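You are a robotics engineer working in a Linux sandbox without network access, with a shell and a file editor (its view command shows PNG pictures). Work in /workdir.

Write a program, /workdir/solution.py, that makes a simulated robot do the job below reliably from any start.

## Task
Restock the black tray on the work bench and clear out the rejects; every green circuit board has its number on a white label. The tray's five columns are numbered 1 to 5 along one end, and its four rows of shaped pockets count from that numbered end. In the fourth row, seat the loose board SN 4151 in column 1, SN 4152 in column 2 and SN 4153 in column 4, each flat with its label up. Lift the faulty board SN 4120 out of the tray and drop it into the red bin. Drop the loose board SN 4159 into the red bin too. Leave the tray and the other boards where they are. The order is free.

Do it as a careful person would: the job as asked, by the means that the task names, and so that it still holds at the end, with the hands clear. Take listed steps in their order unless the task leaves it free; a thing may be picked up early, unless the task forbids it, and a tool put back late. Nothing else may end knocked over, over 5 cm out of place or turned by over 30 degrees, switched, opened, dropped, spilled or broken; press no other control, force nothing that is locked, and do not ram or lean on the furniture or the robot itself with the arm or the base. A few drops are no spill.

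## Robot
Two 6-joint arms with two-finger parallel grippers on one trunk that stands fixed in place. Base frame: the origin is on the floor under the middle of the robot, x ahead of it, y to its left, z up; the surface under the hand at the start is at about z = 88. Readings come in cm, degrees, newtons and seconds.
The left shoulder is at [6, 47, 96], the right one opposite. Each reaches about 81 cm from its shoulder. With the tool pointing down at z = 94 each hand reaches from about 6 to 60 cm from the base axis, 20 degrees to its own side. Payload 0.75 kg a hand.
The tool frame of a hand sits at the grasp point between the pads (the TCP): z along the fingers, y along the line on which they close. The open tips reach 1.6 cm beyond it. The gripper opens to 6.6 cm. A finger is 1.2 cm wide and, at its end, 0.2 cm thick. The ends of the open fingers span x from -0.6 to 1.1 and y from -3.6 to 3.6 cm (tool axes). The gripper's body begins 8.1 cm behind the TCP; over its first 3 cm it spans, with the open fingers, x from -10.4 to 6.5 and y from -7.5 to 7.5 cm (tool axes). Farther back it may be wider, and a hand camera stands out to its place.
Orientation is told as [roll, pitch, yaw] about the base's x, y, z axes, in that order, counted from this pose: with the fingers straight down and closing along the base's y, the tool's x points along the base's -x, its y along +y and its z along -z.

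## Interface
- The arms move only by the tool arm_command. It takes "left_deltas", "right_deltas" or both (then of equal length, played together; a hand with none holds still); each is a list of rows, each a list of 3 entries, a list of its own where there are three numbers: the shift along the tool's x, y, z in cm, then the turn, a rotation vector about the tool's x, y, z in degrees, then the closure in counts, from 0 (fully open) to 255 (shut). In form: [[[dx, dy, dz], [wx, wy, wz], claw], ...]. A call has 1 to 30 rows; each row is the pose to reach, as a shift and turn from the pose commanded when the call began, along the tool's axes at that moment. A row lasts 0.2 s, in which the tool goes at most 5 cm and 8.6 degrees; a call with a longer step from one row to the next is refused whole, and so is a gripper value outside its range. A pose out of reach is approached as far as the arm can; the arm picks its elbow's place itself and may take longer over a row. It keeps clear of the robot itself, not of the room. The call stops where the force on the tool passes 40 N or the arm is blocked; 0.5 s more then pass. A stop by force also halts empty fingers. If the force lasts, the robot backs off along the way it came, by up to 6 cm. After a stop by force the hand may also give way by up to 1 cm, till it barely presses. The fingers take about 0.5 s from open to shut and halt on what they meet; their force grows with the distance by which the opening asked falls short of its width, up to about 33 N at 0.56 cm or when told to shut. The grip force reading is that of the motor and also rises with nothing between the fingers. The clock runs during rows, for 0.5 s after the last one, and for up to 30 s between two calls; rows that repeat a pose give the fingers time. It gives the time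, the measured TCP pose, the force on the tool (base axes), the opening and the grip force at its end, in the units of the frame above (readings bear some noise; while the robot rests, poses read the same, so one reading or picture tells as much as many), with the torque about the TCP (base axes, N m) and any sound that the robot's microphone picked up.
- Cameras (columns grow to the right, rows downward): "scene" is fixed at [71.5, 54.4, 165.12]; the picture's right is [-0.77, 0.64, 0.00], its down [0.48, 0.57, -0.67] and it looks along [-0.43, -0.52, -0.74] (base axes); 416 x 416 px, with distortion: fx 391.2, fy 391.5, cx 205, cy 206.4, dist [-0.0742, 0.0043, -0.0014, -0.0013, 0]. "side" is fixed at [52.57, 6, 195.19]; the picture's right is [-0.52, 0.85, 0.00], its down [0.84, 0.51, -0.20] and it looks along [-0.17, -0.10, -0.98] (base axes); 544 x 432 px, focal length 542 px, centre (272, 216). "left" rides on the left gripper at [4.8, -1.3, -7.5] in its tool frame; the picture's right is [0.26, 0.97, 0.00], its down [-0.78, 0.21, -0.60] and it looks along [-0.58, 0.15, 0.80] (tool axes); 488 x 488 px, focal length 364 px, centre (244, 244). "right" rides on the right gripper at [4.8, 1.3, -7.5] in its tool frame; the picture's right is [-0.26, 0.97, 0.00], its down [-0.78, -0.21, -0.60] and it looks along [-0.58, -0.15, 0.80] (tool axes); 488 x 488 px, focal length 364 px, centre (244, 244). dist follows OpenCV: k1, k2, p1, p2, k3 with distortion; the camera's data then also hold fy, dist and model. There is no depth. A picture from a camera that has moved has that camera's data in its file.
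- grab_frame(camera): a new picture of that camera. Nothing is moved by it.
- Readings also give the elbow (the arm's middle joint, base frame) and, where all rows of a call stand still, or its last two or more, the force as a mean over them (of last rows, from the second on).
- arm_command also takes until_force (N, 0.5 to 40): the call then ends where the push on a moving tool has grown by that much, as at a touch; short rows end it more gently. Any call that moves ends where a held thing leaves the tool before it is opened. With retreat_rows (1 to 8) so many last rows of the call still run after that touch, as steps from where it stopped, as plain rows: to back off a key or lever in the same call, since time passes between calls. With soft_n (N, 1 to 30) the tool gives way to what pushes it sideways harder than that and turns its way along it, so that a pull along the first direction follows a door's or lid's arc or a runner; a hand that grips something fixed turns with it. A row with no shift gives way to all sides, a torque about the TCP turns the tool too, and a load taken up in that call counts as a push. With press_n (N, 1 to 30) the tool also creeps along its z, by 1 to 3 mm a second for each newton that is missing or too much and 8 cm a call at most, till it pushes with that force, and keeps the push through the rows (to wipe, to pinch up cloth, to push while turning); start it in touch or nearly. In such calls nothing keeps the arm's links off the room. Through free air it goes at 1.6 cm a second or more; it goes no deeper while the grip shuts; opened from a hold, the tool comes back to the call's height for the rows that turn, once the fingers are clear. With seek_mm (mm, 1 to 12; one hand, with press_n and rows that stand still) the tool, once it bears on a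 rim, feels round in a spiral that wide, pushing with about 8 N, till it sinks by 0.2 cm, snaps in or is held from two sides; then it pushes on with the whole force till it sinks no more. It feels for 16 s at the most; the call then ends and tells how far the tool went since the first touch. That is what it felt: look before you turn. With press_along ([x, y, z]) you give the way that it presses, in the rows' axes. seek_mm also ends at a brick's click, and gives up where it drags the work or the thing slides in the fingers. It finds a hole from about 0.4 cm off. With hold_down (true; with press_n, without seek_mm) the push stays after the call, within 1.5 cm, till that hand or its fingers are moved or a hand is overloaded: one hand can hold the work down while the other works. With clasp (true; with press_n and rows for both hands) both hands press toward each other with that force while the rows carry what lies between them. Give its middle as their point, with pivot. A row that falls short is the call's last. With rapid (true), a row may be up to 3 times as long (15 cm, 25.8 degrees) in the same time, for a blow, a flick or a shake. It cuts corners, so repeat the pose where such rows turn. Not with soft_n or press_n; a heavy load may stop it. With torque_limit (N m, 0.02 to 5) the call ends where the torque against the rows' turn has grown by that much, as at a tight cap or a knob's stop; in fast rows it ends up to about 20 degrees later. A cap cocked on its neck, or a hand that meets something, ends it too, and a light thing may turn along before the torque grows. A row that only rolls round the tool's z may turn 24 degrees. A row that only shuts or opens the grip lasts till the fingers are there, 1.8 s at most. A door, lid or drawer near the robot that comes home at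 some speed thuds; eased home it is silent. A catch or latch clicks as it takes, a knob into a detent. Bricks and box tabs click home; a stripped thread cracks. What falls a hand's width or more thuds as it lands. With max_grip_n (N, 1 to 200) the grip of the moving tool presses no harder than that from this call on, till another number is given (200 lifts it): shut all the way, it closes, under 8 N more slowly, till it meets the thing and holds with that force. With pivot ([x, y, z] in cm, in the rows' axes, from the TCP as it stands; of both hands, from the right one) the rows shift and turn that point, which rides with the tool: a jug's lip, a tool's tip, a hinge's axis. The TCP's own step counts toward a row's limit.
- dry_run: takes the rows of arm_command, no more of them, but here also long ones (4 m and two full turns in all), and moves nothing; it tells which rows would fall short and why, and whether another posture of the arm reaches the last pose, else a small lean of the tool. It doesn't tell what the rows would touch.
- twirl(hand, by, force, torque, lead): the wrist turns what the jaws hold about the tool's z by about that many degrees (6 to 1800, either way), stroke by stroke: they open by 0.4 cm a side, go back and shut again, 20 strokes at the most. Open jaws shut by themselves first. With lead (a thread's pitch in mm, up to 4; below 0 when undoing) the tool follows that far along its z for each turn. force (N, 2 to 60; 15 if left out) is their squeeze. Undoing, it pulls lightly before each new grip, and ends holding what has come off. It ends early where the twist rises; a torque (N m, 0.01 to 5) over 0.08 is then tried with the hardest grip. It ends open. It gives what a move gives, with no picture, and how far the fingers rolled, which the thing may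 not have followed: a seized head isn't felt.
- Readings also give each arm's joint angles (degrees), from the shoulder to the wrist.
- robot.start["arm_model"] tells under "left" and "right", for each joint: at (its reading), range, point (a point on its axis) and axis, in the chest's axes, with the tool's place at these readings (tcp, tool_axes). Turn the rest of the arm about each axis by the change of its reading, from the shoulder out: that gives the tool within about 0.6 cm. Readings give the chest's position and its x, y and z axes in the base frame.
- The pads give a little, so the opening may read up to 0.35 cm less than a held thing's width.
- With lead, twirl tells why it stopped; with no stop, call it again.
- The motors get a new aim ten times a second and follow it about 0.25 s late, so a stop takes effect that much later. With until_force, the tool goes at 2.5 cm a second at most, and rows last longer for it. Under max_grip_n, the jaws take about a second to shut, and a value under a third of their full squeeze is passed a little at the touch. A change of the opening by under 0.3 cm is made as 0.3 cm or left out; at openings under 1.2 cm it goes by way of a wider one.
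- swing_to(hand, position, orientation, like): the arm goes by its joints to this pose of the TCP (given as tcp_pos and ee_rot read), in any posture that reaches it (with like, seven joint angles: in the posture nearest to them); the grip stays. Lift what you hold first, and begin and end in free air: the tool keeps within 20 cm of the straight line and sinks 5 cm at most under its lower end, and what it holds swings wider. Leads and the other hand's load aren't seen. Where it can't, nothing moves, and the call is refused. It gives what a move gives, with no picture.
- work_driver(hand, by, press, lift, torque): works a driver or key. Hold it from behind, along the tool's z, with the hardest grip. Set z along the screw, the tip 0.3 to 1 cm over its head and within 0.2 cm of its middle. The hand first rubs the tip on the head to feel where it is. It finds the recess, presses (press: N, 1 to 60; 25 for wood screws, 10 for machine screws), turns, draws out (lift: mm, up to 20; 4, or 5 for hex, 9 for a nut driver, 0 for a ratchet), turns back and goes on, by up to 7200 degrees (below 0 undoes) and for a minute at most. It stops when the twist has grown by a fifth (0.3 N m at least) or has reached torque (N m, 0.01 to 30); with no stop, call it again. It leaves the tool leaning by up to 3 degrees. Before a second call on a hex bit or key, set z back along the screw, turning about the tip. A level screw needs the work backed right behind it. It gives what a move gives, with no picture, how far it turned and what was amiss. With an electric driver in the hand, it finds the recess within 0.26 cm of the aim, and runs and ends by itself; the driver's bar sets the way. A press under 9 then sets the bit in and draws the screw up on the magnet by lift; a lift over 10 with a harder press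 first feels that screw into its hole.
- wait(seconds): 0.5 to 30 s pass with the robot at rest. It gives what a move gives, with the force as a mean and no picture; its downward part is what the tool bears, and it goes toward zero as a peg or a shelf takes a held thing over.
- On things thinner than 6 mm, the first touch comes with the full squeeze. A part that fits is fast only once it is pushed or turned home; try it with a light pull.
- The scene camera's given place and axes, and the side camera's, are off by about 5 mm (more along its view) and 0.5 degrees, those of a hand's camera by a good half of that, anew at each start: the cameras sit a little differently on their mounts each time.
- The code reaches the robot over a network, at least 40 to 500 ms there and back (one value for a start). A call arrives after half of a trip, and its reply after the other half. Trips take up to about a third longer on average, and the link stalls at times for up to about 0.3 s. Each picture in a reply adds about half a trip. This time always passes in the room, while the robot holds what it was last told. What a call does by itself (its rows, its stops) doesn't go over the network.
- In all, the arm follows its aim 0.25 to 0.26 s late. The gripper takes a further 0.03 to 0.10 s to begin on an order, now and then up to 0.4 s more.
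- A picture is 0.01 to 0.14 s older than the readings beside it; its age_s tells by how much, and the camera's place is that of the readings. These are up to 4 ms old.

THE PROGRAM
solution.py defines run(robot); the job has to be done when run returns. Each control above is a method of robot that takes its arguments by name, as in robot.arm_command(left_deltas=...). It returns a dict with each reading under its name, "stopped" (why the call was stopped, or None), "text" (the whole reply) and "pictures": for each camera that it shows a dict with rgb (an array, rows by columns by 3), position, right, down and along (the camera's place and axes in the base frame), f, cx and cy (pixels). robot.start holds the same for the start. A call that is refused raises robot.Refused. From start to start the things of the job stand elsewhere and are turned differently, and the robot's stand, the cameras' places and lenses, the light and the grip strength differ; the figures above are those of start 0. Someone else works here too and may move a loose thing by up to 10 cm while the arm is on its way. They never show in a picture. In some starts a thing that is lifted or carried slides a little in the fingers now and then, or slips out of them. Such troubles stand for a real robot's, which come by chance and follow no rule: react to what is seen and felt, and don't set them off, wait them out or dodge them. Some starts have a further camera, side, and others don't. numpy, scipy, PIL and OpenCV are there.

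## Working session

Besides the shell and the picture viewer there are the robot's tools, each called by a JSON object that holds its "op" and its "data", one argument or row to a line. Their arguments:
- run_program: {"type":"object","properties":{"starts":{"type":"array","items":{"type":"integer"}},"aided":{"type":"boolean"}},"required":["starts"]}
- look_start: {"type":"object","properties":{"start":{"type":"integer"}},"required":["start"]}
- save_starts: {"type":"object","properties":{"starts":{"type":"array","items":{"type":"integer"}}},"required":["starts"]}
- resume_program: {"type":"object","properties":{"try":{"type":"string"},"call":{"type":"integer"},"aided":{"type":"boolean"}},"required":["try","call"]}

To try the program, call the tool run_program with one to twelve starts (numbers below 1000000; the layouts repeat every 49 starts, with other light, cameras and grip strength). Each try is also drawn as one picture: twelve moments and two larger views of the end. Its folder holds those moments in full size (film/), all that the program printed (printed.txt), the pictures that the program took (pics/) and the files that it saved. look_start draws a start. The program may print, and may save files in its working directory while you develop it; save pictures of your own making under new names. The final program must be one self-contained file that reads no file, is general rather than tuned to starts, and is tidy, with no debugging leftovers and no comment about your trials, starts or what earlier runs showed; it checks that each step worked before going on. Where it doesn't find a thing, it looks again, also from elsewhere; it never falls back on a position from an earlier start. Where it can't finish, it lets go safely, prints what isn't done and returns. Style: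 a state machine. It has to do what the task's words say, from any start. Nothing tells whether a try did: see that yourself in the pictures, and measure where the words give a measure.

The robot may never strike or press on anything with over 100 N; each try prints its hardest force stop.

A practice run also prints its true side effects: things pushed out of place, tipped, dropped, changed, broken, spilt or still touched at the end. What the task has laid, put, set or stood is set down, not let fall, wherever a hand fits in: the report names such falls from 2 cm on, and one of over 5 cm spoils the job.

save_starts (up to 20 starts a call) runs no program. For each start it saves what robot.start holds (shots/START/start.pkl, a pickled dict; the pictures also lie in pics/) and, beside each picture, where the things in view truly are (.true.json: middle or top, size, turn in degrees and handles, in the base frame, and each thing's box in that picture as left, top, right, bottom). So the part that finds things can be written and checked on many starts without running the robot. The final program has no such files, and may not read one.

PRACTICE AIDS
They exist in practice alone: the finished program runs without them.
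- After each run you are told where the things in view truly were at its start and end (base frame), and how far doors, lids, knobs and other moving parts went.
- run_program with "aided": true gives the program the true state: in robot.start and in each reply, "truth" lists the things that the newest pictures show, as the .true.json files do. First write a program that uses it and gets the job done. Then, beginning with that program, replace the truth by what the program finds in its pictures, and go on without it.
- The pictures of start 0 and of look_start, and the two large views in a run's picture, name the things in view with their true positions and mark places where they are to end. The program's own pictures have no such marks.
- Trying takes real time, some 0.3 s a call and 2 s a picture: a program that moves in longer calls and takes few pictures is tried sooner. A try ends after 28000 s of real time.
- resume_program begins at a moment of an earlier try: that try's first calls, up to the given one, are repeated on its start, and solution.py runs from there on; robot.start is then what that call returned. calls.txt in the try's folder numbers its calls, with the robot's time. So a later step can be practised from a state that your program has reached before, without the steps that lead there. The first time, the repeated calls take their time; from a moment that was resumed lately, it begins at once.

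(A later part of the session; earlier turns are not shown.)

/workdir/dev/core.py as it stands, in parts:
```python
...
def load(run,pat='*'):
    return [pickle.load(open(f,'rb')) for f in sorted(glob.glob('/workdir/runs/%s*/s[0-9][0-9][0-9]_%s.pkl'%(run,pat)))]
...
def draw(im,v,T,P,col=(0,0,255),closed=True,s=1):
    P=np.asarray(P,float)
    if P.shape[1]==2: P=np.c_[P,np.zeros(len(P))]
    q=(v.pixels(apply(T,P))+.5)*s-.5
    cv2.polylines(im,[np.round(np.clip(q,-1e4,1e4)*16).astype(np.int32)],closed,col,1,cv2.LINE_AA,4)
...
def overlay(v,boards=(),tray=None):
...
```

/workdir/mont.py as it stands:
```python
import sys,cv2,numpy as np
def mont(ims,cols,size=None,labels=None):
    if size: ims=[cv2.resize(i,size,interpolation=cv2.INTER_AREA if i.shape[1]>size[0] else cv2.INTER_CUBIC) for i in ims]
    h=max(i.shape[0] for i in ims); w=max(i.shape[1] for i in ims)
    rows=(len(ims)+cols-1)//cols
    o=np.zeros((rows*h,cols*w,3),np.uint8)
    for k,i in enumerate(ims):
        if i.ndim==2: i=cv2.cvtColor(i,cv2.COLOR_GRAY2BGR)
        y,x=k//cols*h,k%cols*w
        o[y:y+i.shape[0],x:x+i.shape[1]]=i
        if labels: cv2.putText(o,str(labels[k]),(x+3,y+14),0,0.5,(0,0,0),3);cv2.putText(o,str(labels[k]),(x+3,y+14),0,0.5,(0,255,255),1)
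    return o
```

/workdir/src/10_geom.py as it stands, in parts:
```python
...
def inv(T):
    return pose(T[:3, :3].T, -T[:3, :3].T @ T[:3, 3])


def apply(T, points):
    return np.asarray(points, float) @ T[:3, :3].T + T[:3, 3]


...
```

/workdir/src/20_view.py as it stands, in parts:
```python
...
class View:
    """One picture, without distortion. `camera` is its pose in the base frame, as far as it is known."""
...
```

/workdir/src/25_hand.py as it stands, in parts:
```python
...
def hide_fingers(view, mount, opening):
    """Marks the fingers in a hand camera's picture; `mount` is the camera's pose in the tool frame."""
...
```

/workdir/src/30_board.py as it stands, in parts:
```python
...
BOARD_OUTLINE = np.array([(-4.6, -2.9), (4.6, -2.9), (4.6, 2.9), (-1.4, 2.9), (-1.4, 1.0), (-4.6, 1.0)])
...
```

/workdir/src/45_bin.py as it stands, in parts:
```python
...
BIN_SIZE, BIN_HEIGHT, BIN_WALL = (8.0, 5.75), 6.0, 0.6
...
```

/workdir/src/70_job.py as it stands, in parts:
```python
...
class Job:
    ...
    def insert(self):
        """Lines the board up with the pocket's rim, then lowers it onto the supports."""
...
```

```bash
cd /workdir; grep -v "  play" runs/006_start0/log.txt | head -120 | cut -c1-250
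```

```text
   0    0.0 MAKE_ROOM 
   3   12.8 LOCATE_TRAY 
   5   18.9   p1 l tcp[ 31.94   9.88 114.45] op6.60 
   5   18.9 CALIBRATE 
   7   23.8   p2 l tcp[ 25.97  10.95 114.39] op6.60 tray d[-0.18  0.07  0.08] 0.29 sd[0.03 0.02 0.07] 
   9   27.4   p3 l tcp[ 31.76  11.13 106.37] op6.60 tray d[-0.02  0.15  0.07] 0.19 sd[0.02 0.02 0.06] 
  11   32.4   p4 l tcp[ 31.93  11.18 104.13] op6.60 tray d[-0.01 -0.   -0.04] 0.17 sd[0.02 0.01 0.05] 
  13   37.6   p5 l tcp[ 30.86  11.24 102.61] op6.60 tray d[ 0.02 -0.03  0.03] 0.39 sd[0.02 0.02 0.04] 
  15   41.1   p6 l tcp[ 36.    11.41 107.89] op6.60 tray d[ 0.13 -0.07 -0.04] 0.38 sd[0.02 0.01 0.04] 
  18   53.5   p7 l tcp[ 30.04  11.43 107.72] op6.60 tray d[-0.07 -0.06  0.1 ] 0.13 sd[0.03 0.02 0.08] 
  18   53.5     cal [ 0.    0.16 -0.22  0.23 -0.08 -0.24] [-0. -0. -0.  0. -0.  0.] 88.18 rms 0.26 [49.99 -0.65 92.59] rpy[0.2 0.  0. ] [array([ 0.2 ,  0.1 , -0.15]), array([0., 0., 0.])]
  20   58.9   p8 l tcp[ 39.09  31.22 109.35] op6.60 
  20   58.9     bin True True [29.29 29.87] 89
  20   58.9     scan [((42.1, 25.4, 88.3), 0, None), ((42.1, 34.4, 88.2), 0, None)] []
  20   58.9     cal [ 0.    0.16 -0.22  0.23 -0.08 -0.24] [ 0. -0.  0.  0. -0.  0.] 88.18 rms 0.26 [49.99 -0.65 92.59] rpy[0.2 0.  0. ] [array([ 0.2 ,  0.1 , -0.15]), array([0., 0., 0.])]
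  24   72.2   p9 r tcp[ 25.73  -6.34 114.39] op6.60 
  26   77.7   p10 r tcp[ 31.34  -6.92 105.83] op6.60 tray d[-0.18  0.04  0.  ] 0.39 sd[0.02 0.01 0.04] 
  29   84.5   p11 r tcp[ 31.23  -7.06 104.48] op6.60 tray d[-0.02  0.04  0.09] 0.51 sd[0.02 0.01 0.03] 
  31   89.8   p12 r tcp[ 30.12  -6.93 102.63] op6.60 tray d[-0.02 -0.05  0.01] 0.19 sd[0.02 0.02 0.06] 
  33   93.6   p13 r tcp[ 35.02  -6.93 107.29] op6.60 tray d[-0.07 -0.   -0.05] 0.28 sd[0.01 0.01 0.03] 
  36  106.1   p14 r tcp[ 29.03  -6.78 107.46] op6.60 tray d[-0.03  0.03 -0.04] 0.56 sd[0.02 0.01 0.03] 
  36  106.1     cal [ 0.87 -0.02 -0.03  0.24  0.01 -0.33] [ 0.71  0.75 -0.25 -3.6   4.16  1.57] 88.19 rms 0.37 [49.1  -1.16 92.51] rpy[ 0.5  0.2 -0.9] [array([ 0.2 ,  0.1 , -0.15]), array([ 0.1 ,  0.06, -0.07])]
  38  112.2   p15 r tcp[ 37.71 -32.8  109.51] op6.60 
  38  112.2     bin False True [29.29 29.87] 89
  38  112.2     scan [((41.6, 24.9, 88.3), -1, None), ((41.8, 33.9, 88.2), -1, None), ((46.7, -28.8, 88.0), -3, None), ((39.0, -39.7, 88.1), 28, None)] []
  38  112.2     cal [ 0.87 -0.02 -0.03  0.24  0.01 -0.33] [ 0.71  0.75 -0.25 -3.6   4.16  1.57] 88.19 rms 0.37 [49.1  -1.16 92.51] rpy[ 0.5  0.2 -0.9] [array([ 0.2 ,  0.1 , -0.15]), array([ 0.1 ,  0.06, -0.07])]
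  38  112.2 INSPECT 
  40  119.1   p16 r tcp[ 36.59 -42.65  99.42] op6.60 
  40  119.1     watch True None [ 39.12 -39.76  88.06] rpy[ 0.5 -0.  27.7] d0.14 tip [-0.15  0.04  9.21] [-0.6 -0.2  0.1]
  40  119.1 INSPECT 
  42  122.9   p17 r tcp[ 36.62 -43.04  99.54] op6.60 
  42  122.9     watch True None [ 39.06 -39.76  88.04] rpy[ 0.5  0.4 27.8] d0.06 tip [-0.16  0.02  9.47] [ 2.6 14.8 25.4]
  42  122.9 INSPECT 
  44  128.2   p18 r tcp[ 37.02 -42.83  99.59] op6.60 
  44  128.2     watch True 4152 [ 39.07 -39.73  88.11] rpy[ 1.   0.1 27.6] d0.08 tip [-0.   -0.05  9.42] [ -2.2   8.7 -24.3]
  44  128.2 APPROACH 4152
  47  133.9   p19 r tcp[ 36.75 -42.45  99.2 ] op2.88 
  47  133.9     watch True 4152 [ 39.09 -39.73  88.06] rpy[ 0.7  0.  27.7] d0.06 tip [0.07 0.14 9.  ] [ 0.   0.5 -0.2]
  47  133.9 TAKE 4152
  49  137.7   p20 r tcp[ 36.68 -42.46  92.9 ] op2.88 
  49  137.7     watch True 4152 [ 39.09 -39.7   88.03] rpy[ 0.7 -0.  27.8] d0.04 tip [0.   0.05 2.73] [ 0.  -0.3  0.4]
  54  145.0   p21 r tcp[ 36.81 -42.41  91.23] op2.88 
  54  145.0     watch True 4152 [ 39.04 -39.69  87.98] rpy[ 0.8 -0.1 27.8] d0.06 tip [0.11 0.01 1.12] [2.3 0.3 0.1]
  57  149.0   p22 r tcp[ 36.64 -42.47  90.03] op2.88 
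  57  149.0     watch True 4152 [ 39.07 -39.7   87.99] rpy[ 0.8  0.  27.9] d0.03 tip [-0.06  0.03 -0.1 ] [ 1.  -0.1  0. ]
  58  151.3 LIFT 4152
  60  153.8   p23 r tcp[ 36.4  -42.56  91.8 ] op1.60 tip@board[-0.04  0.02 -0.16] r[ 1. -0.  0.] 
  62  157.6   p24 r tcp[ 36.46 -42.62  99.76] op1.60 tip@board[-0.04  0.03 -0.16] r[ 1.  -0.   0.1] 
  62  157.6 CARRY_TO_POCKET 4152
  65  165.8   p25 r tcp[28.1  -9.51 99.46] op1.60 tip@board[-0.04  0.02 -0.18] r[0.8 0.2 0. ] 
  68  169.8   p26 r tcp[28.07 -9.24 99.49] op1.60 tip@board[-0.04  0.02 -0.18] r[0.7 0.2 0. ] 
  68  169.8 SETBACK carry_to_pocket the pocket is not in sight
  68  169.8 RECOVER 4152
  69  169.8   p27 r tcp[28.07 -9.24 99.49] op1.60 tip@board[-0.04  0.02 -0.18] r[0.7 0.2 0. ] 
  69  169.8 LIFT 4152
  71  173.4   p28 r tcp[ 28.02  -9.39 101.22] op1.60 tip@board[-0.04  0.02 -0.18] r[0.7 0.2 0. ] 
  72  173.4   p29 r tcp[ 28.02  -9.39 101.22] op1.60 tip@board[-0.04  0.02 -0.18] r[0.7 0.2 0. ] 
  72  173.4 CARRY_TO_POCKET 4152
  74  176.4   p30 r tcp[28.22 -9.39 99.95] op1.60 tip@board[-0.04  0.03 -0.18] r[0.8 0.2 0. ] 
  76  178.7   p31 r tcp[28.16 -9.45 99.72] op1.60 tip@board[-0.04  0.03 -0.17] r[0.8 0.3 0. ] 
  76  178.7 SETBACK carry_to_pocket the pocket is not in sight
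  76  178.7 RECOVER 4152
  77  178.7   p32 r tcp[28.16 -9.45 99.72] op1.60 tip@board[-0.04  0.03 -0.18] r[0.7 0.2 0. ] 
  77  178.7 LIFT 4152
  79  182.4   p33 r tcp[ 28.19  -9.51 101.5 ] op1.60 tip@board[-0.04  0.03 -0.17] r[0.8 0.3 0. ] 
  80  182.4   p34 r tcp[ 28.19  -9.51 101.5 ] op1.60 tip@board[-0.04  0.02 -0.18] r[0.7 0.2 0. ] 
  80  182.4 CARRY_TO_POCKET 4152
  82  185.5   p35 r tcp[ 28.17  -9.44 100.12] op1.60 tip@board[-0.04  0.03 -0.18] r[0.7 0.2 0. ] 
  84  187.7   p36 r tcp[28.13 -9.49 99.68] op1.60 tip@board[-0.04  0.03 -0.17] r[0.8 0.2 0. ] 
  84  187.7 SETBACK carry_to_pocket the pocket is not in sight
  84  187.7 RECOVER 4152
  85  187.7   p37 r tcp[28.13 -9.49 99.68] op1.60 tip@board[-0.04  0.02 -0.18] r[0.7 0.2 0. ] 
  85  187.7 LIFT 4152
  87  191.2   p38 r tcp[ 28.11  -9.61 101.38] op1.60 tip@board[-0.04  0.02 -0.18] r[0.7 0.2 0. ] 
  88  191.2   p39 r tcp[ 28.11  -9.61 101.38] op1.60 tip@board[-0.04  0.02 -0.18] r[0.7 0.2 0. ] 
  88  191.2 CARRY_TO_POCKET 4152
  90  194.2   p40 r tcp[28.16 -9.54 99.76] op1.60 tip@board[-0.04  0.03 -0.18] r[0.7 0.2 0.1] 
  91  194.2   p41 r tcp[28.16 -9.54 99.76] op1.60 tip@board[-0.04  0.03 -0.17] r[0.7 0.2 0. ] 
  91  194.2 SETBACK carry_to_pocket the pocket is not in sight
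  91  194.2 RECOVER 4152
  92  194.2   p42 r tcp[28.16 -9.54 99.76] op1.60 tip@board[-0.04  0.03 -0.18] r[0.7 0.2 0. ] 
  92  194.2 LIFT 4152
  94  198.4   p43 r tcp[ 28.04  -9.64 101.66] op1.60 tip@board[-0.04  0.03 -0.18] r[0.7 0.2 0. ] 
  95  198.4   p44 r tcp[ 28.04  -9.64 101.66] op1.60 tip@board[-0.04  0.02 -0.18] r[0.7 0.2 0. ] 
  95  198.4 CARRY_TO_POCKET 4152
  97  201.4   p45 r tcp[ 28.22  -9.29 100.19] op1.60 tip@board[-0.04  0.03 -0.18] r[0.7 0.3 0. ] 
  99  203.7   p46 r tcp[28.27 -9.51 99.7 ] op1.60 tip@board[-0.04  0.03 -0.18] r[0.7 0.2 0. ] 
  99  203.7 SETBACK carry_to_pocket the pocket is not in sight
  99  203.7 RECOVER 4152
 100  203.7   p47 r tcp[28.27 -9.51 99.7 ] op1.60 tip@board[-0.04  0.03 -0.18] r[0.7 0.2 0. ] 
 100  203.7 LIFT 4152
 102  207.4   p48 r tcp[ 28.18  -9.69 101.33] op1.60 tip@board[-0.04  0.03 -0.17] r[0.7 0.2 0. ] 
 103  207.4   p49 r tcp[ 28.18  -9.69 101.33] op1.60 tip@board[-0.04  0.02 -0.18] r[0.6 0.2 0. ] 
 103  207.4 CARRY_TO_POCKET 4152
 105  210.3   p50 r tcp[28.13 -9.35 99.96] op1.60 tip@board[-0.04  0.03 -0.17] r[0.7 0.2 0. ] 
 107  212.6   p51 r tcp[28.29 -9.56 99.71] op1.60 tip@board[-0.04  0.03 -0.18] r[0.7 0.1 0. ] 
 107  212.6 SETBACK carry_to_pocket the pocket is not in sight
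 107  212.6 RECOVER 4152
 108  212.6   p52 r tcp[28.29 -9.56 99.71] op1.60 tip@board[-0.04  0.02 -0.18] r[0.6 0.2 0. ] 
 108  212.6 PUT_BACK 4152
 111  221.4   p53 r tcp[ 36.54 -42.74  99.35] op1.60 tip@board[-0.04  0.03 -0.16] r[0.8 0.1 0.1] 
 114  227.2   p54 r tcp[ 36.66 -42.52  91.71] op1.60 tip@board[-0.04  0.03 -0.18] r[ 0.6 -0.   0. ] 
 114  227.2     steer h1.80 mean [-0.05 -0.02 -0.1 ] max [0.06 0.03 0.16]
 121  237.5   p55 r tcp[ 36.83 -42.42  89.97] op1.60 tip@board[-0.06  0.04 -0.18] r[2.8 1.2 0.1] 
 121  237.5     steer h0.00 mean [ 0.13 -0.03  0.01] max [0.13 0.03 0.04]
 124  245.6 INSPECT 4152
 126  249.0   p56 r tcp[ 43.03 -29.99  98.98] op2.28 
 126  249.0     watch True None [ 46.68 -28.76  87.95] rpy[-0.2  0.1 -2.9] d0.10 tip [-0.18 -0.14  8.86] [ 0.1 -0.6 -0.3]
 126  249.0 INSPECT 
 129  254.6   p57 r tcp[ 43.18 -30.15  99.33] op2.28 
 129  254.6     watch True None [ 46.67 -28.77  88.03] rpy[-0.5  0.9 -3. ] d0.08 tip [0.01 0.07 9.22] [ 2.3 15.3 24.3]
 129  254.6 INSPECT 
 131  259.8   p58 r tcp[ 43.26 -30.17  99.23] op2.28 
 131  259.8     watch True 4151 [ 46.67 -28.7   88.03] rpy[ 0.1  0.5 -3.1] d0.08 tip [-0.15 -0.07  9.09] [ -2.4   9.5 -24.9]
 131  259.8 APPROACH 4151
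 134  265.4   p59 r tcp[ 43.1  -29.88  99.08] op2.88 
 134  265.4     watch True 4151 [ 46.71 -28.75  87.97] rpy[-0.2  0.1 -3. ] d0.09 tip [-0.17 -0.03  8.94] [0.6 0.3 0.2]
 134  265.4 TAKE 4151
 136  269.3   p60 r tcp[ 43.35 -29.83  93.16] op2.88 
 136  269.3     watch True 4151 [ 46.71 -28.69  87.98] rpy[ 0.   0.1 -2.9] d0.06 tip [0.12 0.   3.01] [-0.3 -0.2 -0. ]
```

View /workdir/runs/006_start0/film.png

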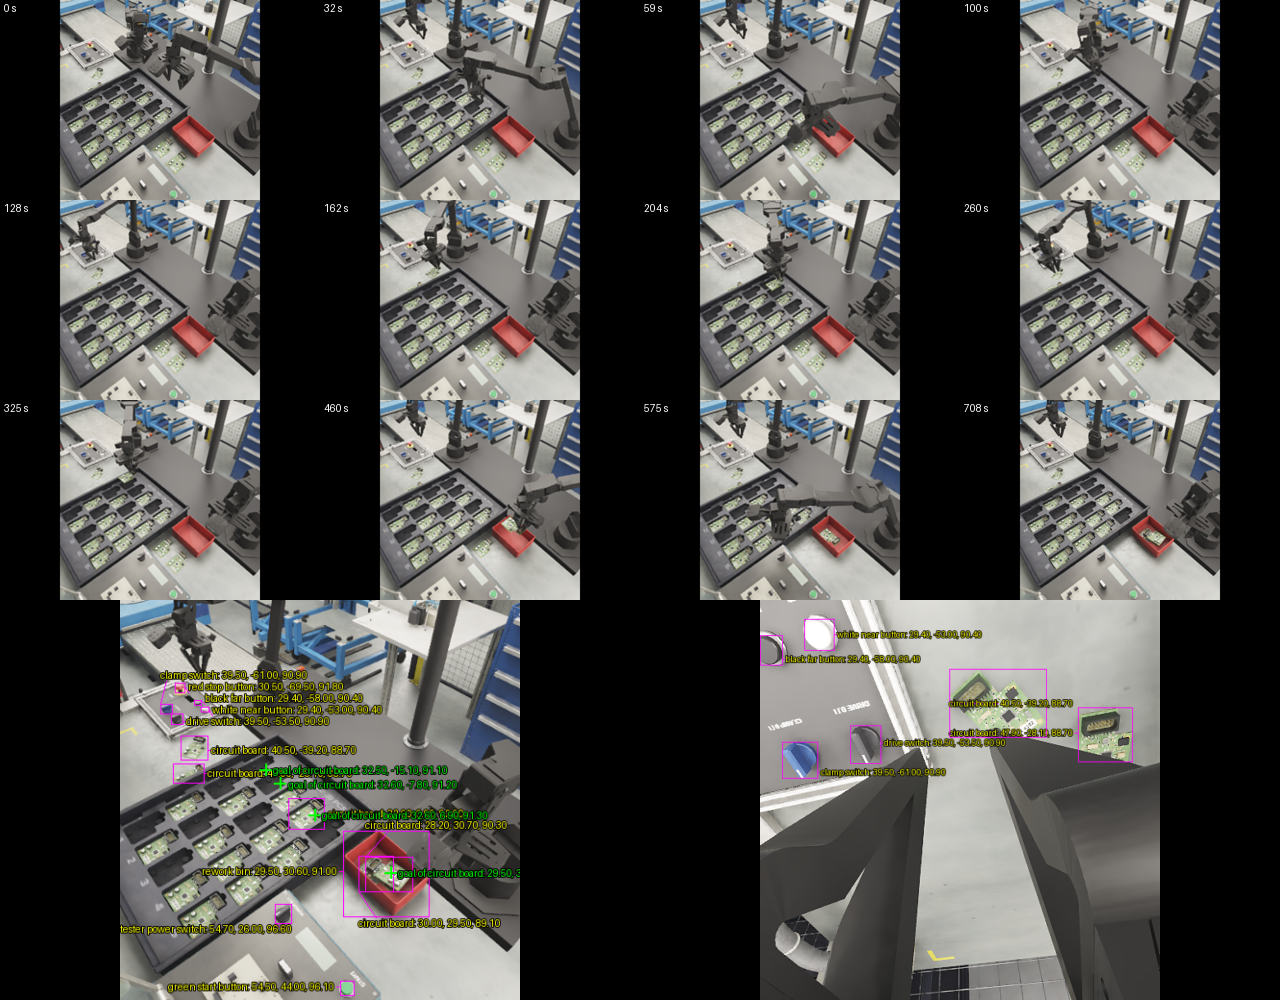

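```bash
cd /workdir; cat > dev/show.py <<'E'
import sys
sys.path.insert(0,'/workdir/dev')
from core import *
def rec(run): 
    d=glob.glob('/workdir/runs/%s'%run)[0]; return d,{r['n']:r for r in pickle.load(open(d+'/rec.pkl','rb'))}
def getview(d,r,hide=True):
    v=View({**r['pic'],'rgb':cv2.imread(d+'/p%03d.png'%r['n'])[...,::-1]}); v.camera=r['tool']@r['mount']
    if hide: hide_fingers(v,r['mount'],r['opening'])
    return v
def pic(d,r,ov=True):
    v=getview(d,r)
    if not ov: return v.rgb[...,::-1].astype(np.uint8).copy()
    C=inv(v.camera)
    im=overlay(v,tray=None if r['tray'] is None else C@r['tray'])
    if r['load'] is not None: draw(im,v,inv(r['mount'])@r['load'],BOARD_OUTLINE)
    if r['bin'] is not None:
        x,y=BIN_SIZE; P=[(-x,-y,6),(-x,y,6),(x,y,6),(x,-y,6)]
        if apply(C@r['bin'],P)[:,2].min()>1: draw(im,v,C@r['bin'],P,(255,255,0))
    return im
if __name__=='__main__':
    d,R=rec(sys.argv[1]); ns=[int(a) for a in sys.argv[2:] if a.isdigit()]
    cv2.imwrite('/workdir/v/a.png',mont([pic(d,R[n],'raw' not in sys.argv) for n in ns],3 if len(ns)!=4 else 2,labels=['%d %s'%(n,R[n]['state']) for n in ns]))
E
grep -v "  play" runs/006_start0/log.txt | sed -n '205,330p' | cut -c6-200 | grep -v "^ *[0-9.]*   p.*op2.[0-9]* $"
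```

```text
 437.3     bin False True [29.29 29.87] 89
 440.4   p105 l tcp[ 27.85  32.65 113.85] op1.60 tip@board[-0.04 -0.06  0.05] r[5.  0.3 0.2] 
 440.4     bin False True [29.29 29.87] 89
 440.4 SETBACK carry_to_bin the bin is not in sight
 440.4 RECOVER 4159
 440.4   p106 l tcp[ 27.85  32.65 113.85] op1.60 tip@board[-0.05 -0.05  0.06] r[5.1 0.3 0.2] 
 440.4 LIFT 4159
 444.2   p107 l tcp[ 27.91  32.79 116.1 ] op1.60 tip@board[-0.04 -0.05  0.06] r[5.  0.3 0.2] 
 444.2   p108 l tcp[ 27.91  32.79 116.1 ] op1.60 tip@board[-0.05 -0.05  0.06] r[5.  0.3 0.2] 
 444.2 CARRY_TO_BIN 4159
 449.3   p109 l tcp[ 28.07  32.42 100.36] op1.60 tip@board[-0.05 -0.05  0.07] r[4.9 0.2 0.2] 
 449.3     bin False True [29.29 29.87] 89
 452.3   p110 l tcp[ 27.94  32.6  107.28] op1.60 tip@board[-0.04 -0.05  0.06] r[4.8 0.2 0.2] 
 452.3     bin False True [29.29 29.87] 89
 455.5   p111 l tcp[ 28.1   32.63 113.37] op1.60 tip@board[-0.04 -0.05  0.07] r[4.7 0.2 0.2] 
 455.5     bin True True [29.42 29.87] 89
 455.5 DROP 4159
 470.6 INSPECT 4159
 479.7   p113 l tcp[38.21 23.69 99.14] op2.88 tray d[0.09 0.19 0.3 ] 0.25 sd[0.04 0.16 0.2 ] 
 479.7     watch True 4153 [41.61 24.99 88.2 ] rpy[ 0.1  0.2 -0.8] d0.14 tip [-0.01 -0.01  8.77] [0.1 0.1 0.1]
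 479.7 APPROACH 4153
 482.8   p114 l tcp[38.55 23.59 99.43] op2.88 tray d[ 0.01 -0.06 -0.06] 0.30 sd[0.05 0.17 0.19] 
 482.8     watch True 4153 [41.6  24.98 88.23] rpy[ 0.2  0.2 -0.7] d0.04 tip [-0.01 -0.08  9.07] [12.2 -0.2 -0.2]
 482.8 TAKE 4153
 486.7     watch True 4153 [41.65 25.05 88.21] rpy[ 0.3  0.1 -0.7] d0.08 tip [ 0.12 -0.12  2.97] [12.1 -0.3  0.3]
 489.3     watch True 4153 [41.65 25.03 88.18] rpy[ 0.1 -0.  -0.6] d0.03 tip [-0.01 -0.04  0.96] [12.1  0.4  0.2]
 491.6     watch True 4153 [41.64 25.03 88.2 ] rpy[ 0.2 -0.1 -0.7] d0.02 tip [ 0.06 -0.07 -0.07] [11.4 -0.1  0.2]
 494.0 LIFT 4153
 496.5   p118 l tcp[38.37 23.86 91.49] op1.60 tip@board[-0.06 -0.06 -0.01] r[5.3 0.8 0.3] 
 500.8   p119 l tcp[ 38.32  23.93 100.8 ] op1.60 tray d[ 0.01 -0.04 -0.03] 0.08 sd[0.04 0.15 0.17] tip@board[-0.05 -0.07 -0.02] r[5.1 0.9 0.3] 
 500.8 CARRY_TO_POCKET 4153
 505.8   p120 l tcp[ 28.62   5.15 100.08] op1.60 tray d[-0.04 -0.02 -0.25] 0.20 sd[0.03 0.02 0.06] tip@board[-0.05 -0.07 -0.04] r[4.8 0.8 0.2] 
 505.8 INSERT 4153
 513.3   p121 l tcp[28.59  5.2  96.71] op1.60 tray d[-0.    0.02 -0.02] 0.14 sd[0.03 0.02 0.04] tip@board[-0.05 -0.07 -0.03] r[4.6 0.8 0.2] 
 513.3     steer h3.20 mean [ 0.02  0.03 -0.1 ] max [0.05 0.08 0.14]
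 520.3   p122 l tcp[28.53  5.19 95.24] op1.60 tray d[ 0.01 -0.02  0.  ] 0.09 sd[0.02 0.01 0.03] tip@board[-0.05 -0.07 -0.02] r[4.5 0.8 0.2] 
 520.3     steer h1.80 mean [-0.06  0.01 -0.2 ] max [0.07 0.05 0.2 ]
 522.7   p123 l tcp[28.56  5.16 94.43] op1.60 tray d[ 0.   -0.    0.01] 0.13 sd[0.02 0.01 0.03] tip@board[-0.06 -0.07 -0.01] r[4.5 1.  0.3] 
 522.7     steer h0.70 mean [-0.01 -0.01  0.09] max [0.02 0.02 0.12]
 529.6   p124 l tcp[28.58  5.22 93.57] op1.60 tray d[ 0.01  0.01 -0.  ] 0.02 sd[0.02 0.01 0.02] tip@board[-0.06 -0.07 -0.01] r[ 4.  -0.4  0.2] 
 529.6     steer h-0.05 mean [ 0.01  0.   -0.04] max [0.04 0.05 0.05]
 529.6 RELEASE 4153
 537.1   p125 l tcp[28.52  5.31 99.36] op2.32 tray d[-0.02 -0.01 -0.04] 0.10 sd[0.02 0.02 0.03] 
 537.1     watch True 4153 [31.93  6.52 91.46] rpy[ 0.6  0.4 -1.5] d0.05 tip [-0.13  0.1   5.74] [ 4.2 -0.   0.3]
 537.1 SEARCH 4153
 537.1 SETBACK search the place is out of the left arm's reach
 537.1 RECOVER 4153
 537.1 SEARCH 4153
 549.7   p126 r tcp[ 35.82 -29.31 112.48] op2.28 tray d[-0.03 -0.08  0.  ] 0.32 sd[0.13 0.11 0.37] 
 549.7     bin False True [29.42 29.87] 89
 549.7     scan [((46.7, -28.8, 88.0), -3, 4151), ((39.2, -39.7, 88.0), 28, 4152)] [(4, 4)]
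 549.7 SEARCH 4153
 554.3 SETBACK search the place is out of the left arm's reach
 554.3 RECOVER 4153
 554.3 SEARCH 4153
 558.9     bin False True [29.42 29.87] 89
 558.9     scan [((46.7, -28.8, 88.0), -3, 4151), ((39.2, -39.7, 88.0), 28, 4152)] [(4, 4)]
 558.9 SEARCH 4153
 567.1     bin False True [29.42 29.87] 89
 567.1     scan [((46.7, -28.8, 88.0), -3, 4151), ((39.2, -39.7, 88.0), 28, 4152)] [(4, 4), (2, 5)]
 567.1 INSPECT 4153
 579.0   p129 l tcp[51.13 11.85 99.08] op2.32 tray d[-0.12  0.08  0.1 ] 0.37 sd[0.02 0.02 0.04] 
 579.0     watch True 4110 [54.41 13.44 91.55] rpy[ 0.5 -0.1 -1. ] d0.15 tip [ 0.37 -0.4   5.38] [-6.6 -4.7 -0.1]
 579.0 SEARCH 
 594.0     bin False True [29.42 29.87] 89
 594.0     scan [((46.8, -28.7, 88.1), -3, 4151), ((39.2, -39.6, 88.1), 28, 4152)] [(4, 4), (2, 5)]
 594.0 SEARCH 
 603.2     bin False True [29.42 29.87] 89
 603.2     scan [((46.8, -28.7, 88.1), -3, 4151), ((39.2, -39.6, 88.1), 28, 4152)] [(4, 4), (2, 5)]
 603.2 SEARCH 
 610.8     bin False True [29.42 29.87] 89
 610.8     scan [((47.0, -29.0, 87.8), -3, 4151), ((39.1, -39.9, 88.1), 28, 4152)] [(4, 4), (2, 5)]
 610.8 SEARCH 
 623.9   p133 l tcp[ 32.56   6.19 112.  ] op2.32 tray d[-0.07 -0.07 -0.04] 0.14 sd[0.02 0.02 0.05] 
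 623.9     bin False True [29.42 29.87] 89
 623.9     scan [((47.0, -29.0, 87.8), -3, 4151), ((39.1, -39.9, 88.1), 28, 4152)] [(4, 4), (2, 5), (1, 4), (2, 4), (3, 4), (4, 3), (4, 5)]
 623.9 INSPECT 
 638.0   p134 l tcp[28.26 12.35 99.16] op2.32 tray d[ 0.07  0.1  -0.05] 0.32 sd[0.03 0.02 0.04] 
 638.0     watch True 4120 [31.97 13.9  91.51] rpy[ 0.4  0.  -0.5] d0.14 tip [-0.28 -0.22  5.5 ] [-0.2 -0.4  0.4]
 638.0 APPROACH 4120
 640.2   p135 l tcp[28.4  12.62 99.18] op2.32 tray d[ 0.01 -0.01 -0.  ] 0.10 sd[0.02 0.01 0.03] 
 640.2     watch True 4120 [31.97 13.88 91.52] rpy[ 0.6  0.1 -0.6] d0.02 tip [-0.14  0.09  5.51] [-0.2 -0.2  0.6]
 640.2 TAKE 4120
 644.7   p136 l tcp[28.52 12.57 96.35] op2.32 tray d[-0.01  0.03  0.03] 0.04 sd[0.03 0.01 0.03] 
 644.7     watch True 4120 [31.95 13.91 91.55] rpy[ 0.5  0.1 -0.6] d0.05 tip [-0.01 -0.02  2.64] [-0.2 -0.4  0.1]
 654.9   p137 l tcp[28.64 12.56 94.84] op2.32 tray d[ 0.03  0.05 -0.02] 0.05 sd[0.03 0.01 0.02] 
 654.9     watch True 4120 [31.98 13.96 91.51] rpy[ 0.7  0.2 -0.5] d0.07 tip [ 0.03 -0.03  1.18] [1.2 1.4 0.1]
 664.7   p138 l tcp[28.67 12.6  93.67] op2.20 tray d[-0.04 -0.03  0.03] 0.08 sd[0.03 0.02 0.03] 
 664.7     watch True 4120 [31.99 13.93 91.5 ] rpy[ 0.5 -0.  -0.4] d0.04 tip [0.08 0.   0.03] [1.1 0.6 0.1]
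 667.3 LIFT 4120
 669.8   p139 l tcp[28.28 12.82 94.95] op1.60 tip@board[-0.03  0.02 -0.03] r[1.6 1.  0.2] 
 673.1   p140 l tcp[28.25 12.72 99.98] op1.60 tray d[-0.05 -0.02 -0.08] 0.08 sd[0.03 0.02 0.05] tip@board[-0.04  0.02 -0.  ] r[1.7 0.9 0.2] 
 673.1 CARRY_TO_BIN 4120
 682.5   p141 l tcp[ 30.53  27.17 100.16] op1.60 tip@board[-0.02  0.01 -0.05] r[1.3 0.8 0.2] 
 682.5     bin False True [29.42 29.87] 89
 685.6   p142 l tcp[ 30.54  27.39 107.42] op1.60 tip@board[-0.02  0.01 -0.05] r[1.3 0.8 0.2] 
 685.6     bin False True [29.42 29.87] 89
 688.7   p143 l tcp[ 30.58  27.21 113.37] op1.60 tray d[-0.03 -0.21  0.06] 0.36 sd[0.11 0.09 0.26] tip@board[-0.02  0.01 -0.05] r[1.3 0.8 0.2] 
 688.7     bin True True [27.92 29.87] 97
 688.7 DROP 4120
 703.7 REVIEW 4120
 703.7 FINISH 4120
```

```bash
cd /workdir; python3 dev/show.py 006_start0 16 19 22 25 120 122 109 110 143; grep "  play" runs/006_start0/log.txt | sed -n '50,62p;186,200p' | cut -c6-200
```

```text
 201.4       play n3 [-0.06  0.71  2.75  0.14 -3.5   0.06] err [-0.   -0.16 -0.72  0.08  0.2  -0.06] s0 [ 0.09 -0.69 -0.3  -0.11  0.2   0.18] xyz [0.09 0.2  0.5 ]
 203.7       play n2 [ 0.01  0.13  0.76 -0.09 -0.25  0.07] err [-0.09  0.06 -0.11 -0.2   0.02  0.03] s0 [-0.2   0.9   0.3   0.12 -0.2   0.2 ] xyz [ 0.14 -0.03  0.01]
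 207.4       play n6 [-0.   -0.36 -3.31 -0.01  3.67  0.06] err [ 0.01  0.2   0.42 -0.03  0.17  0.04] s0 [ 0.05  0.84  0.3  -0.   -0.2   0.17] xyz [-0.1  -0.17 -0.37]
 210.3       play n3 [ 0.11  0.11  2.99  0.17 -3.83 -0.09] err [ 0.03 -0.1  -0.39  0.15  0.12 -0.21] s0 [ 0.04 -0.9  -0.3  -0.06  0.03  0.16] xyz [-0.01  0.13  0.28]
 212.6       play n2 [-0.06  0.1   0.38 -0.09 -0.11  0.18] err [-0.08 -0.1   0.11 -0.33 -0.2   0.12] s0 [ 0.17  0.9   0.3   0.05 -0.2   0.01] xyz [ 0.16 -0.08  0.02]
 217.6       play n13 [-20.91 -17.89  23.51  -0.05  -5.   -35.46] err [-0.37 -0.25  0.5   0.4  -0.43 -0.34] s0 [-0.12  0.9   0.19  0.13 -0.    0.08] xyz [-0.02 -0.12 -0.1 ]
 221.4       play n13 [-29.6   -4.38   4.72  -0.5    0.59 -44.09] err [-0.87  0.25  0.36  0.66  0.01 -1.01] s0 [ 0.17 -0.65 -0.2  -0.2   0.2   0.14] xyz [-0.12 -0.26 -0.31]
 225.7       play n12 [  0.98   5.28   9.59  -0.73 -15.38   1.02] err [-0.27  0.26 -0.39  0.24 -0.04 -0.62] s0 [ 0.2   0.65 -0.3  -0.2   0.19  0.2 ] xyz [ 0.24 -0.04  0.04]
 227.2       play n1 [0.   0.   0.   0.   0.58 0.  ] err [ 0.13  0.18  0.01 -0.18  0.03  0.3 ] s0 [ 0.2   0.64  0.3  -0.2  -0.16  0.2 ] xyz [-0.03  0.01 -0.1 ]
 230.0       play n5 [ 0.    2.96  0.    0.   -1.01 -0.26] err [ 0.19 -0.22  0.23 -0.11 -0.09  0.16] s0 [ 0.07  0.47  0.29 -0.02  0.17 -0.1 ] xyz [-0.1   0.06  0.02]
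 231.5       play n1 [ 0.    0.    0.    0.   -0.3   0.47] err [-0.    0.25 -0.05  0.   -0.   -0.17] s0 [-0.12  0.9   0.06  0.09 -0.11 -0.2 ] xyz [ 0.    0.   -0.12]
 232.9       play n1 [0.   0.   0.   0.   0.   0.17] err [ 0.02  0.02  0.02  0.01 -0.2   0.13] s0 [-0.12  0.65  0.1   0.09 -0.2   0.2 ] xyz [ 0.05  0.02 -0.02]
 234.5       play n1 [ 0.    0.    0.    0.    0.   -0.28] err [ 0.    0.   -0.    0.   -0.    0.38] s0 [-0.14  0.63  0.08  0.08 -0.    0.07] xyz [-0. -0.  0.]
 629.0       play n2 [-0.03 -0.43  0.77 -0.01 -0.61 -0.15] err [ 0.12  0.61 -1.1   0.05  0.49  0.45] s0 [-0.19  0.17  0.3   0.2  -0.02 -0.17] xyz [ 0.01 -0.15  0.02]
 633.6       play n16 [  3.66 -13.7   33.49 -11.81 -18.09 -51.02] err [ 0.38  0.81 -0.26 -0.22  0.22  0.12] s0 [-0.2  -0.9   0.3  -0.02 -0.2  -0.2 ] xyz [-0.11 -0.22 -0.51]
 638.0       play n16 [  4.15  -6.29  19.02 -10.15 -12.32 -42.96] err [ 0.47 -0.12  0.17 -0.14 -0.17  0.26] s0 [-0.18 -0.9   0.3   0.02 -0.2  -0.2 ] xyz [-0.26 -0.14 -0.  ]
 640.2       play n2 [-0.49  0.23 -0.33 -0.05  0.59 -0.06] err [ 0.21 -0.23  0.29 -0.14 -0.12 -0.44] s0 [-0.2  -0.78  0.13 -0.06 -0.03 -0.2 ] xyz [-0.14  0.03  0.02]
 643.0       play n5 [-0.17  1.46  3.24  0.07 -4.46  0.42] err [ 0.14 -0.29 -0.28 -0.08  0.17 -0.12] s0 [-0.2   0.9  -0.3  -0.06  0.2   0.2 ] xyz [-0.02 -0.1   0.35]
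 644.7       play n2 [ 0.    0.    0.68  0.   -0.68  0.22] err [-0.17 -0.02  0.28  0.21 -0.39 -0.22] s0 [-0.2  0.9  0.3  0.2 -0.2  0.2] xyz [ 0.04  0.02 -0.13]
 647.5       play n5 [0.   2.15 0.   0.   0.   0.  ] err [-0.16 -0.05  0.12  0.07 -0.09  0.2 ] s0 [-0.03  0.9   0.02 -0.01  0.19  0.2 ] xyz [ 0.06  0.07 -0.03]
 649.0       play n1 [ 0.    0.    0.    0.    0.   -0.31] err [ 0.03  0.26  0.03  0.01 -0.01  0.01] s0 [ 0.13  0.9  -0.1  -0.09  0.2  -0.  ] xyz [-0.03  0.   -0.2 ]
 650.4       play n1 [ 0.    0.   -0.42  0.    0.33  0.  ] err [-0.    0.1   0.18 -0.2   0.15  0.1 ] s0 [ 0.1   0.64 -0.13 -0.1   0.2  -0.2 ] xyz [-0.02  0.16 -0.16]
 651.9       play n1 [ 0.    0.   -0.31  0.3   0.    0.  ] err [-0.01  0.03 -0.09  0.29 -0.02 -0.2 ] s0 [ 0.1   0.54 -0.3   0.1   0.05 -0.2 ] xyz [-0.05 -0.09  0.02]
 653.4       play n1 [ 0.    0.    0.   -0.26  0.    0.  ] err [-0.07 -0.01 -0.05  0.07  0.04  0.  ] s0 [ 0.12  0.51 -0.21 -0.09  0.07  0.  ] xyz [0.03 0.01 0.03]
 654.9       play n1 [0.   0.   0.   0.   0.18 0.  ] err [ 0.    0.06 -0.1  -0.1   0.04  0.  ] s0 [ 0.19  0.52 -0.16 -0.2   0.03 -0.  ] xyz [ 0.05 -0.01  0.01]
 657.4       play n4 [ 0.    0.    2.32  0.   -3.12  0.  ] err [ 0.05  0.05 -0.36 -0.08  0.17 -0.  ] s0 [ 0.19  0.46 -0.06 -0.1   0.16 -0.  ] xyz [ 0.06 -0.11  0.14]
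 658.9       play n1 [0.   0.   0.23 0.   0.   0.  ] err [-0.07 -0.02 -0.02 -0.03 -0.29  0.  ] s0 [ 0.14  0.41  0.3  -0.02 -0.2   0.  ] xyz [ 0.11 -0.06  0.02]
 660.4       play n1 [0.   0.   0.   0.18 0.27 0.  ] err [-0.07  0.    0.1  -0.07 -0.37 -0.  ] s0 [ 0.2   0.42  0.3   0.01  0.09 -0.  ] xyz [ 0.1  -0.03 -0.05]
```

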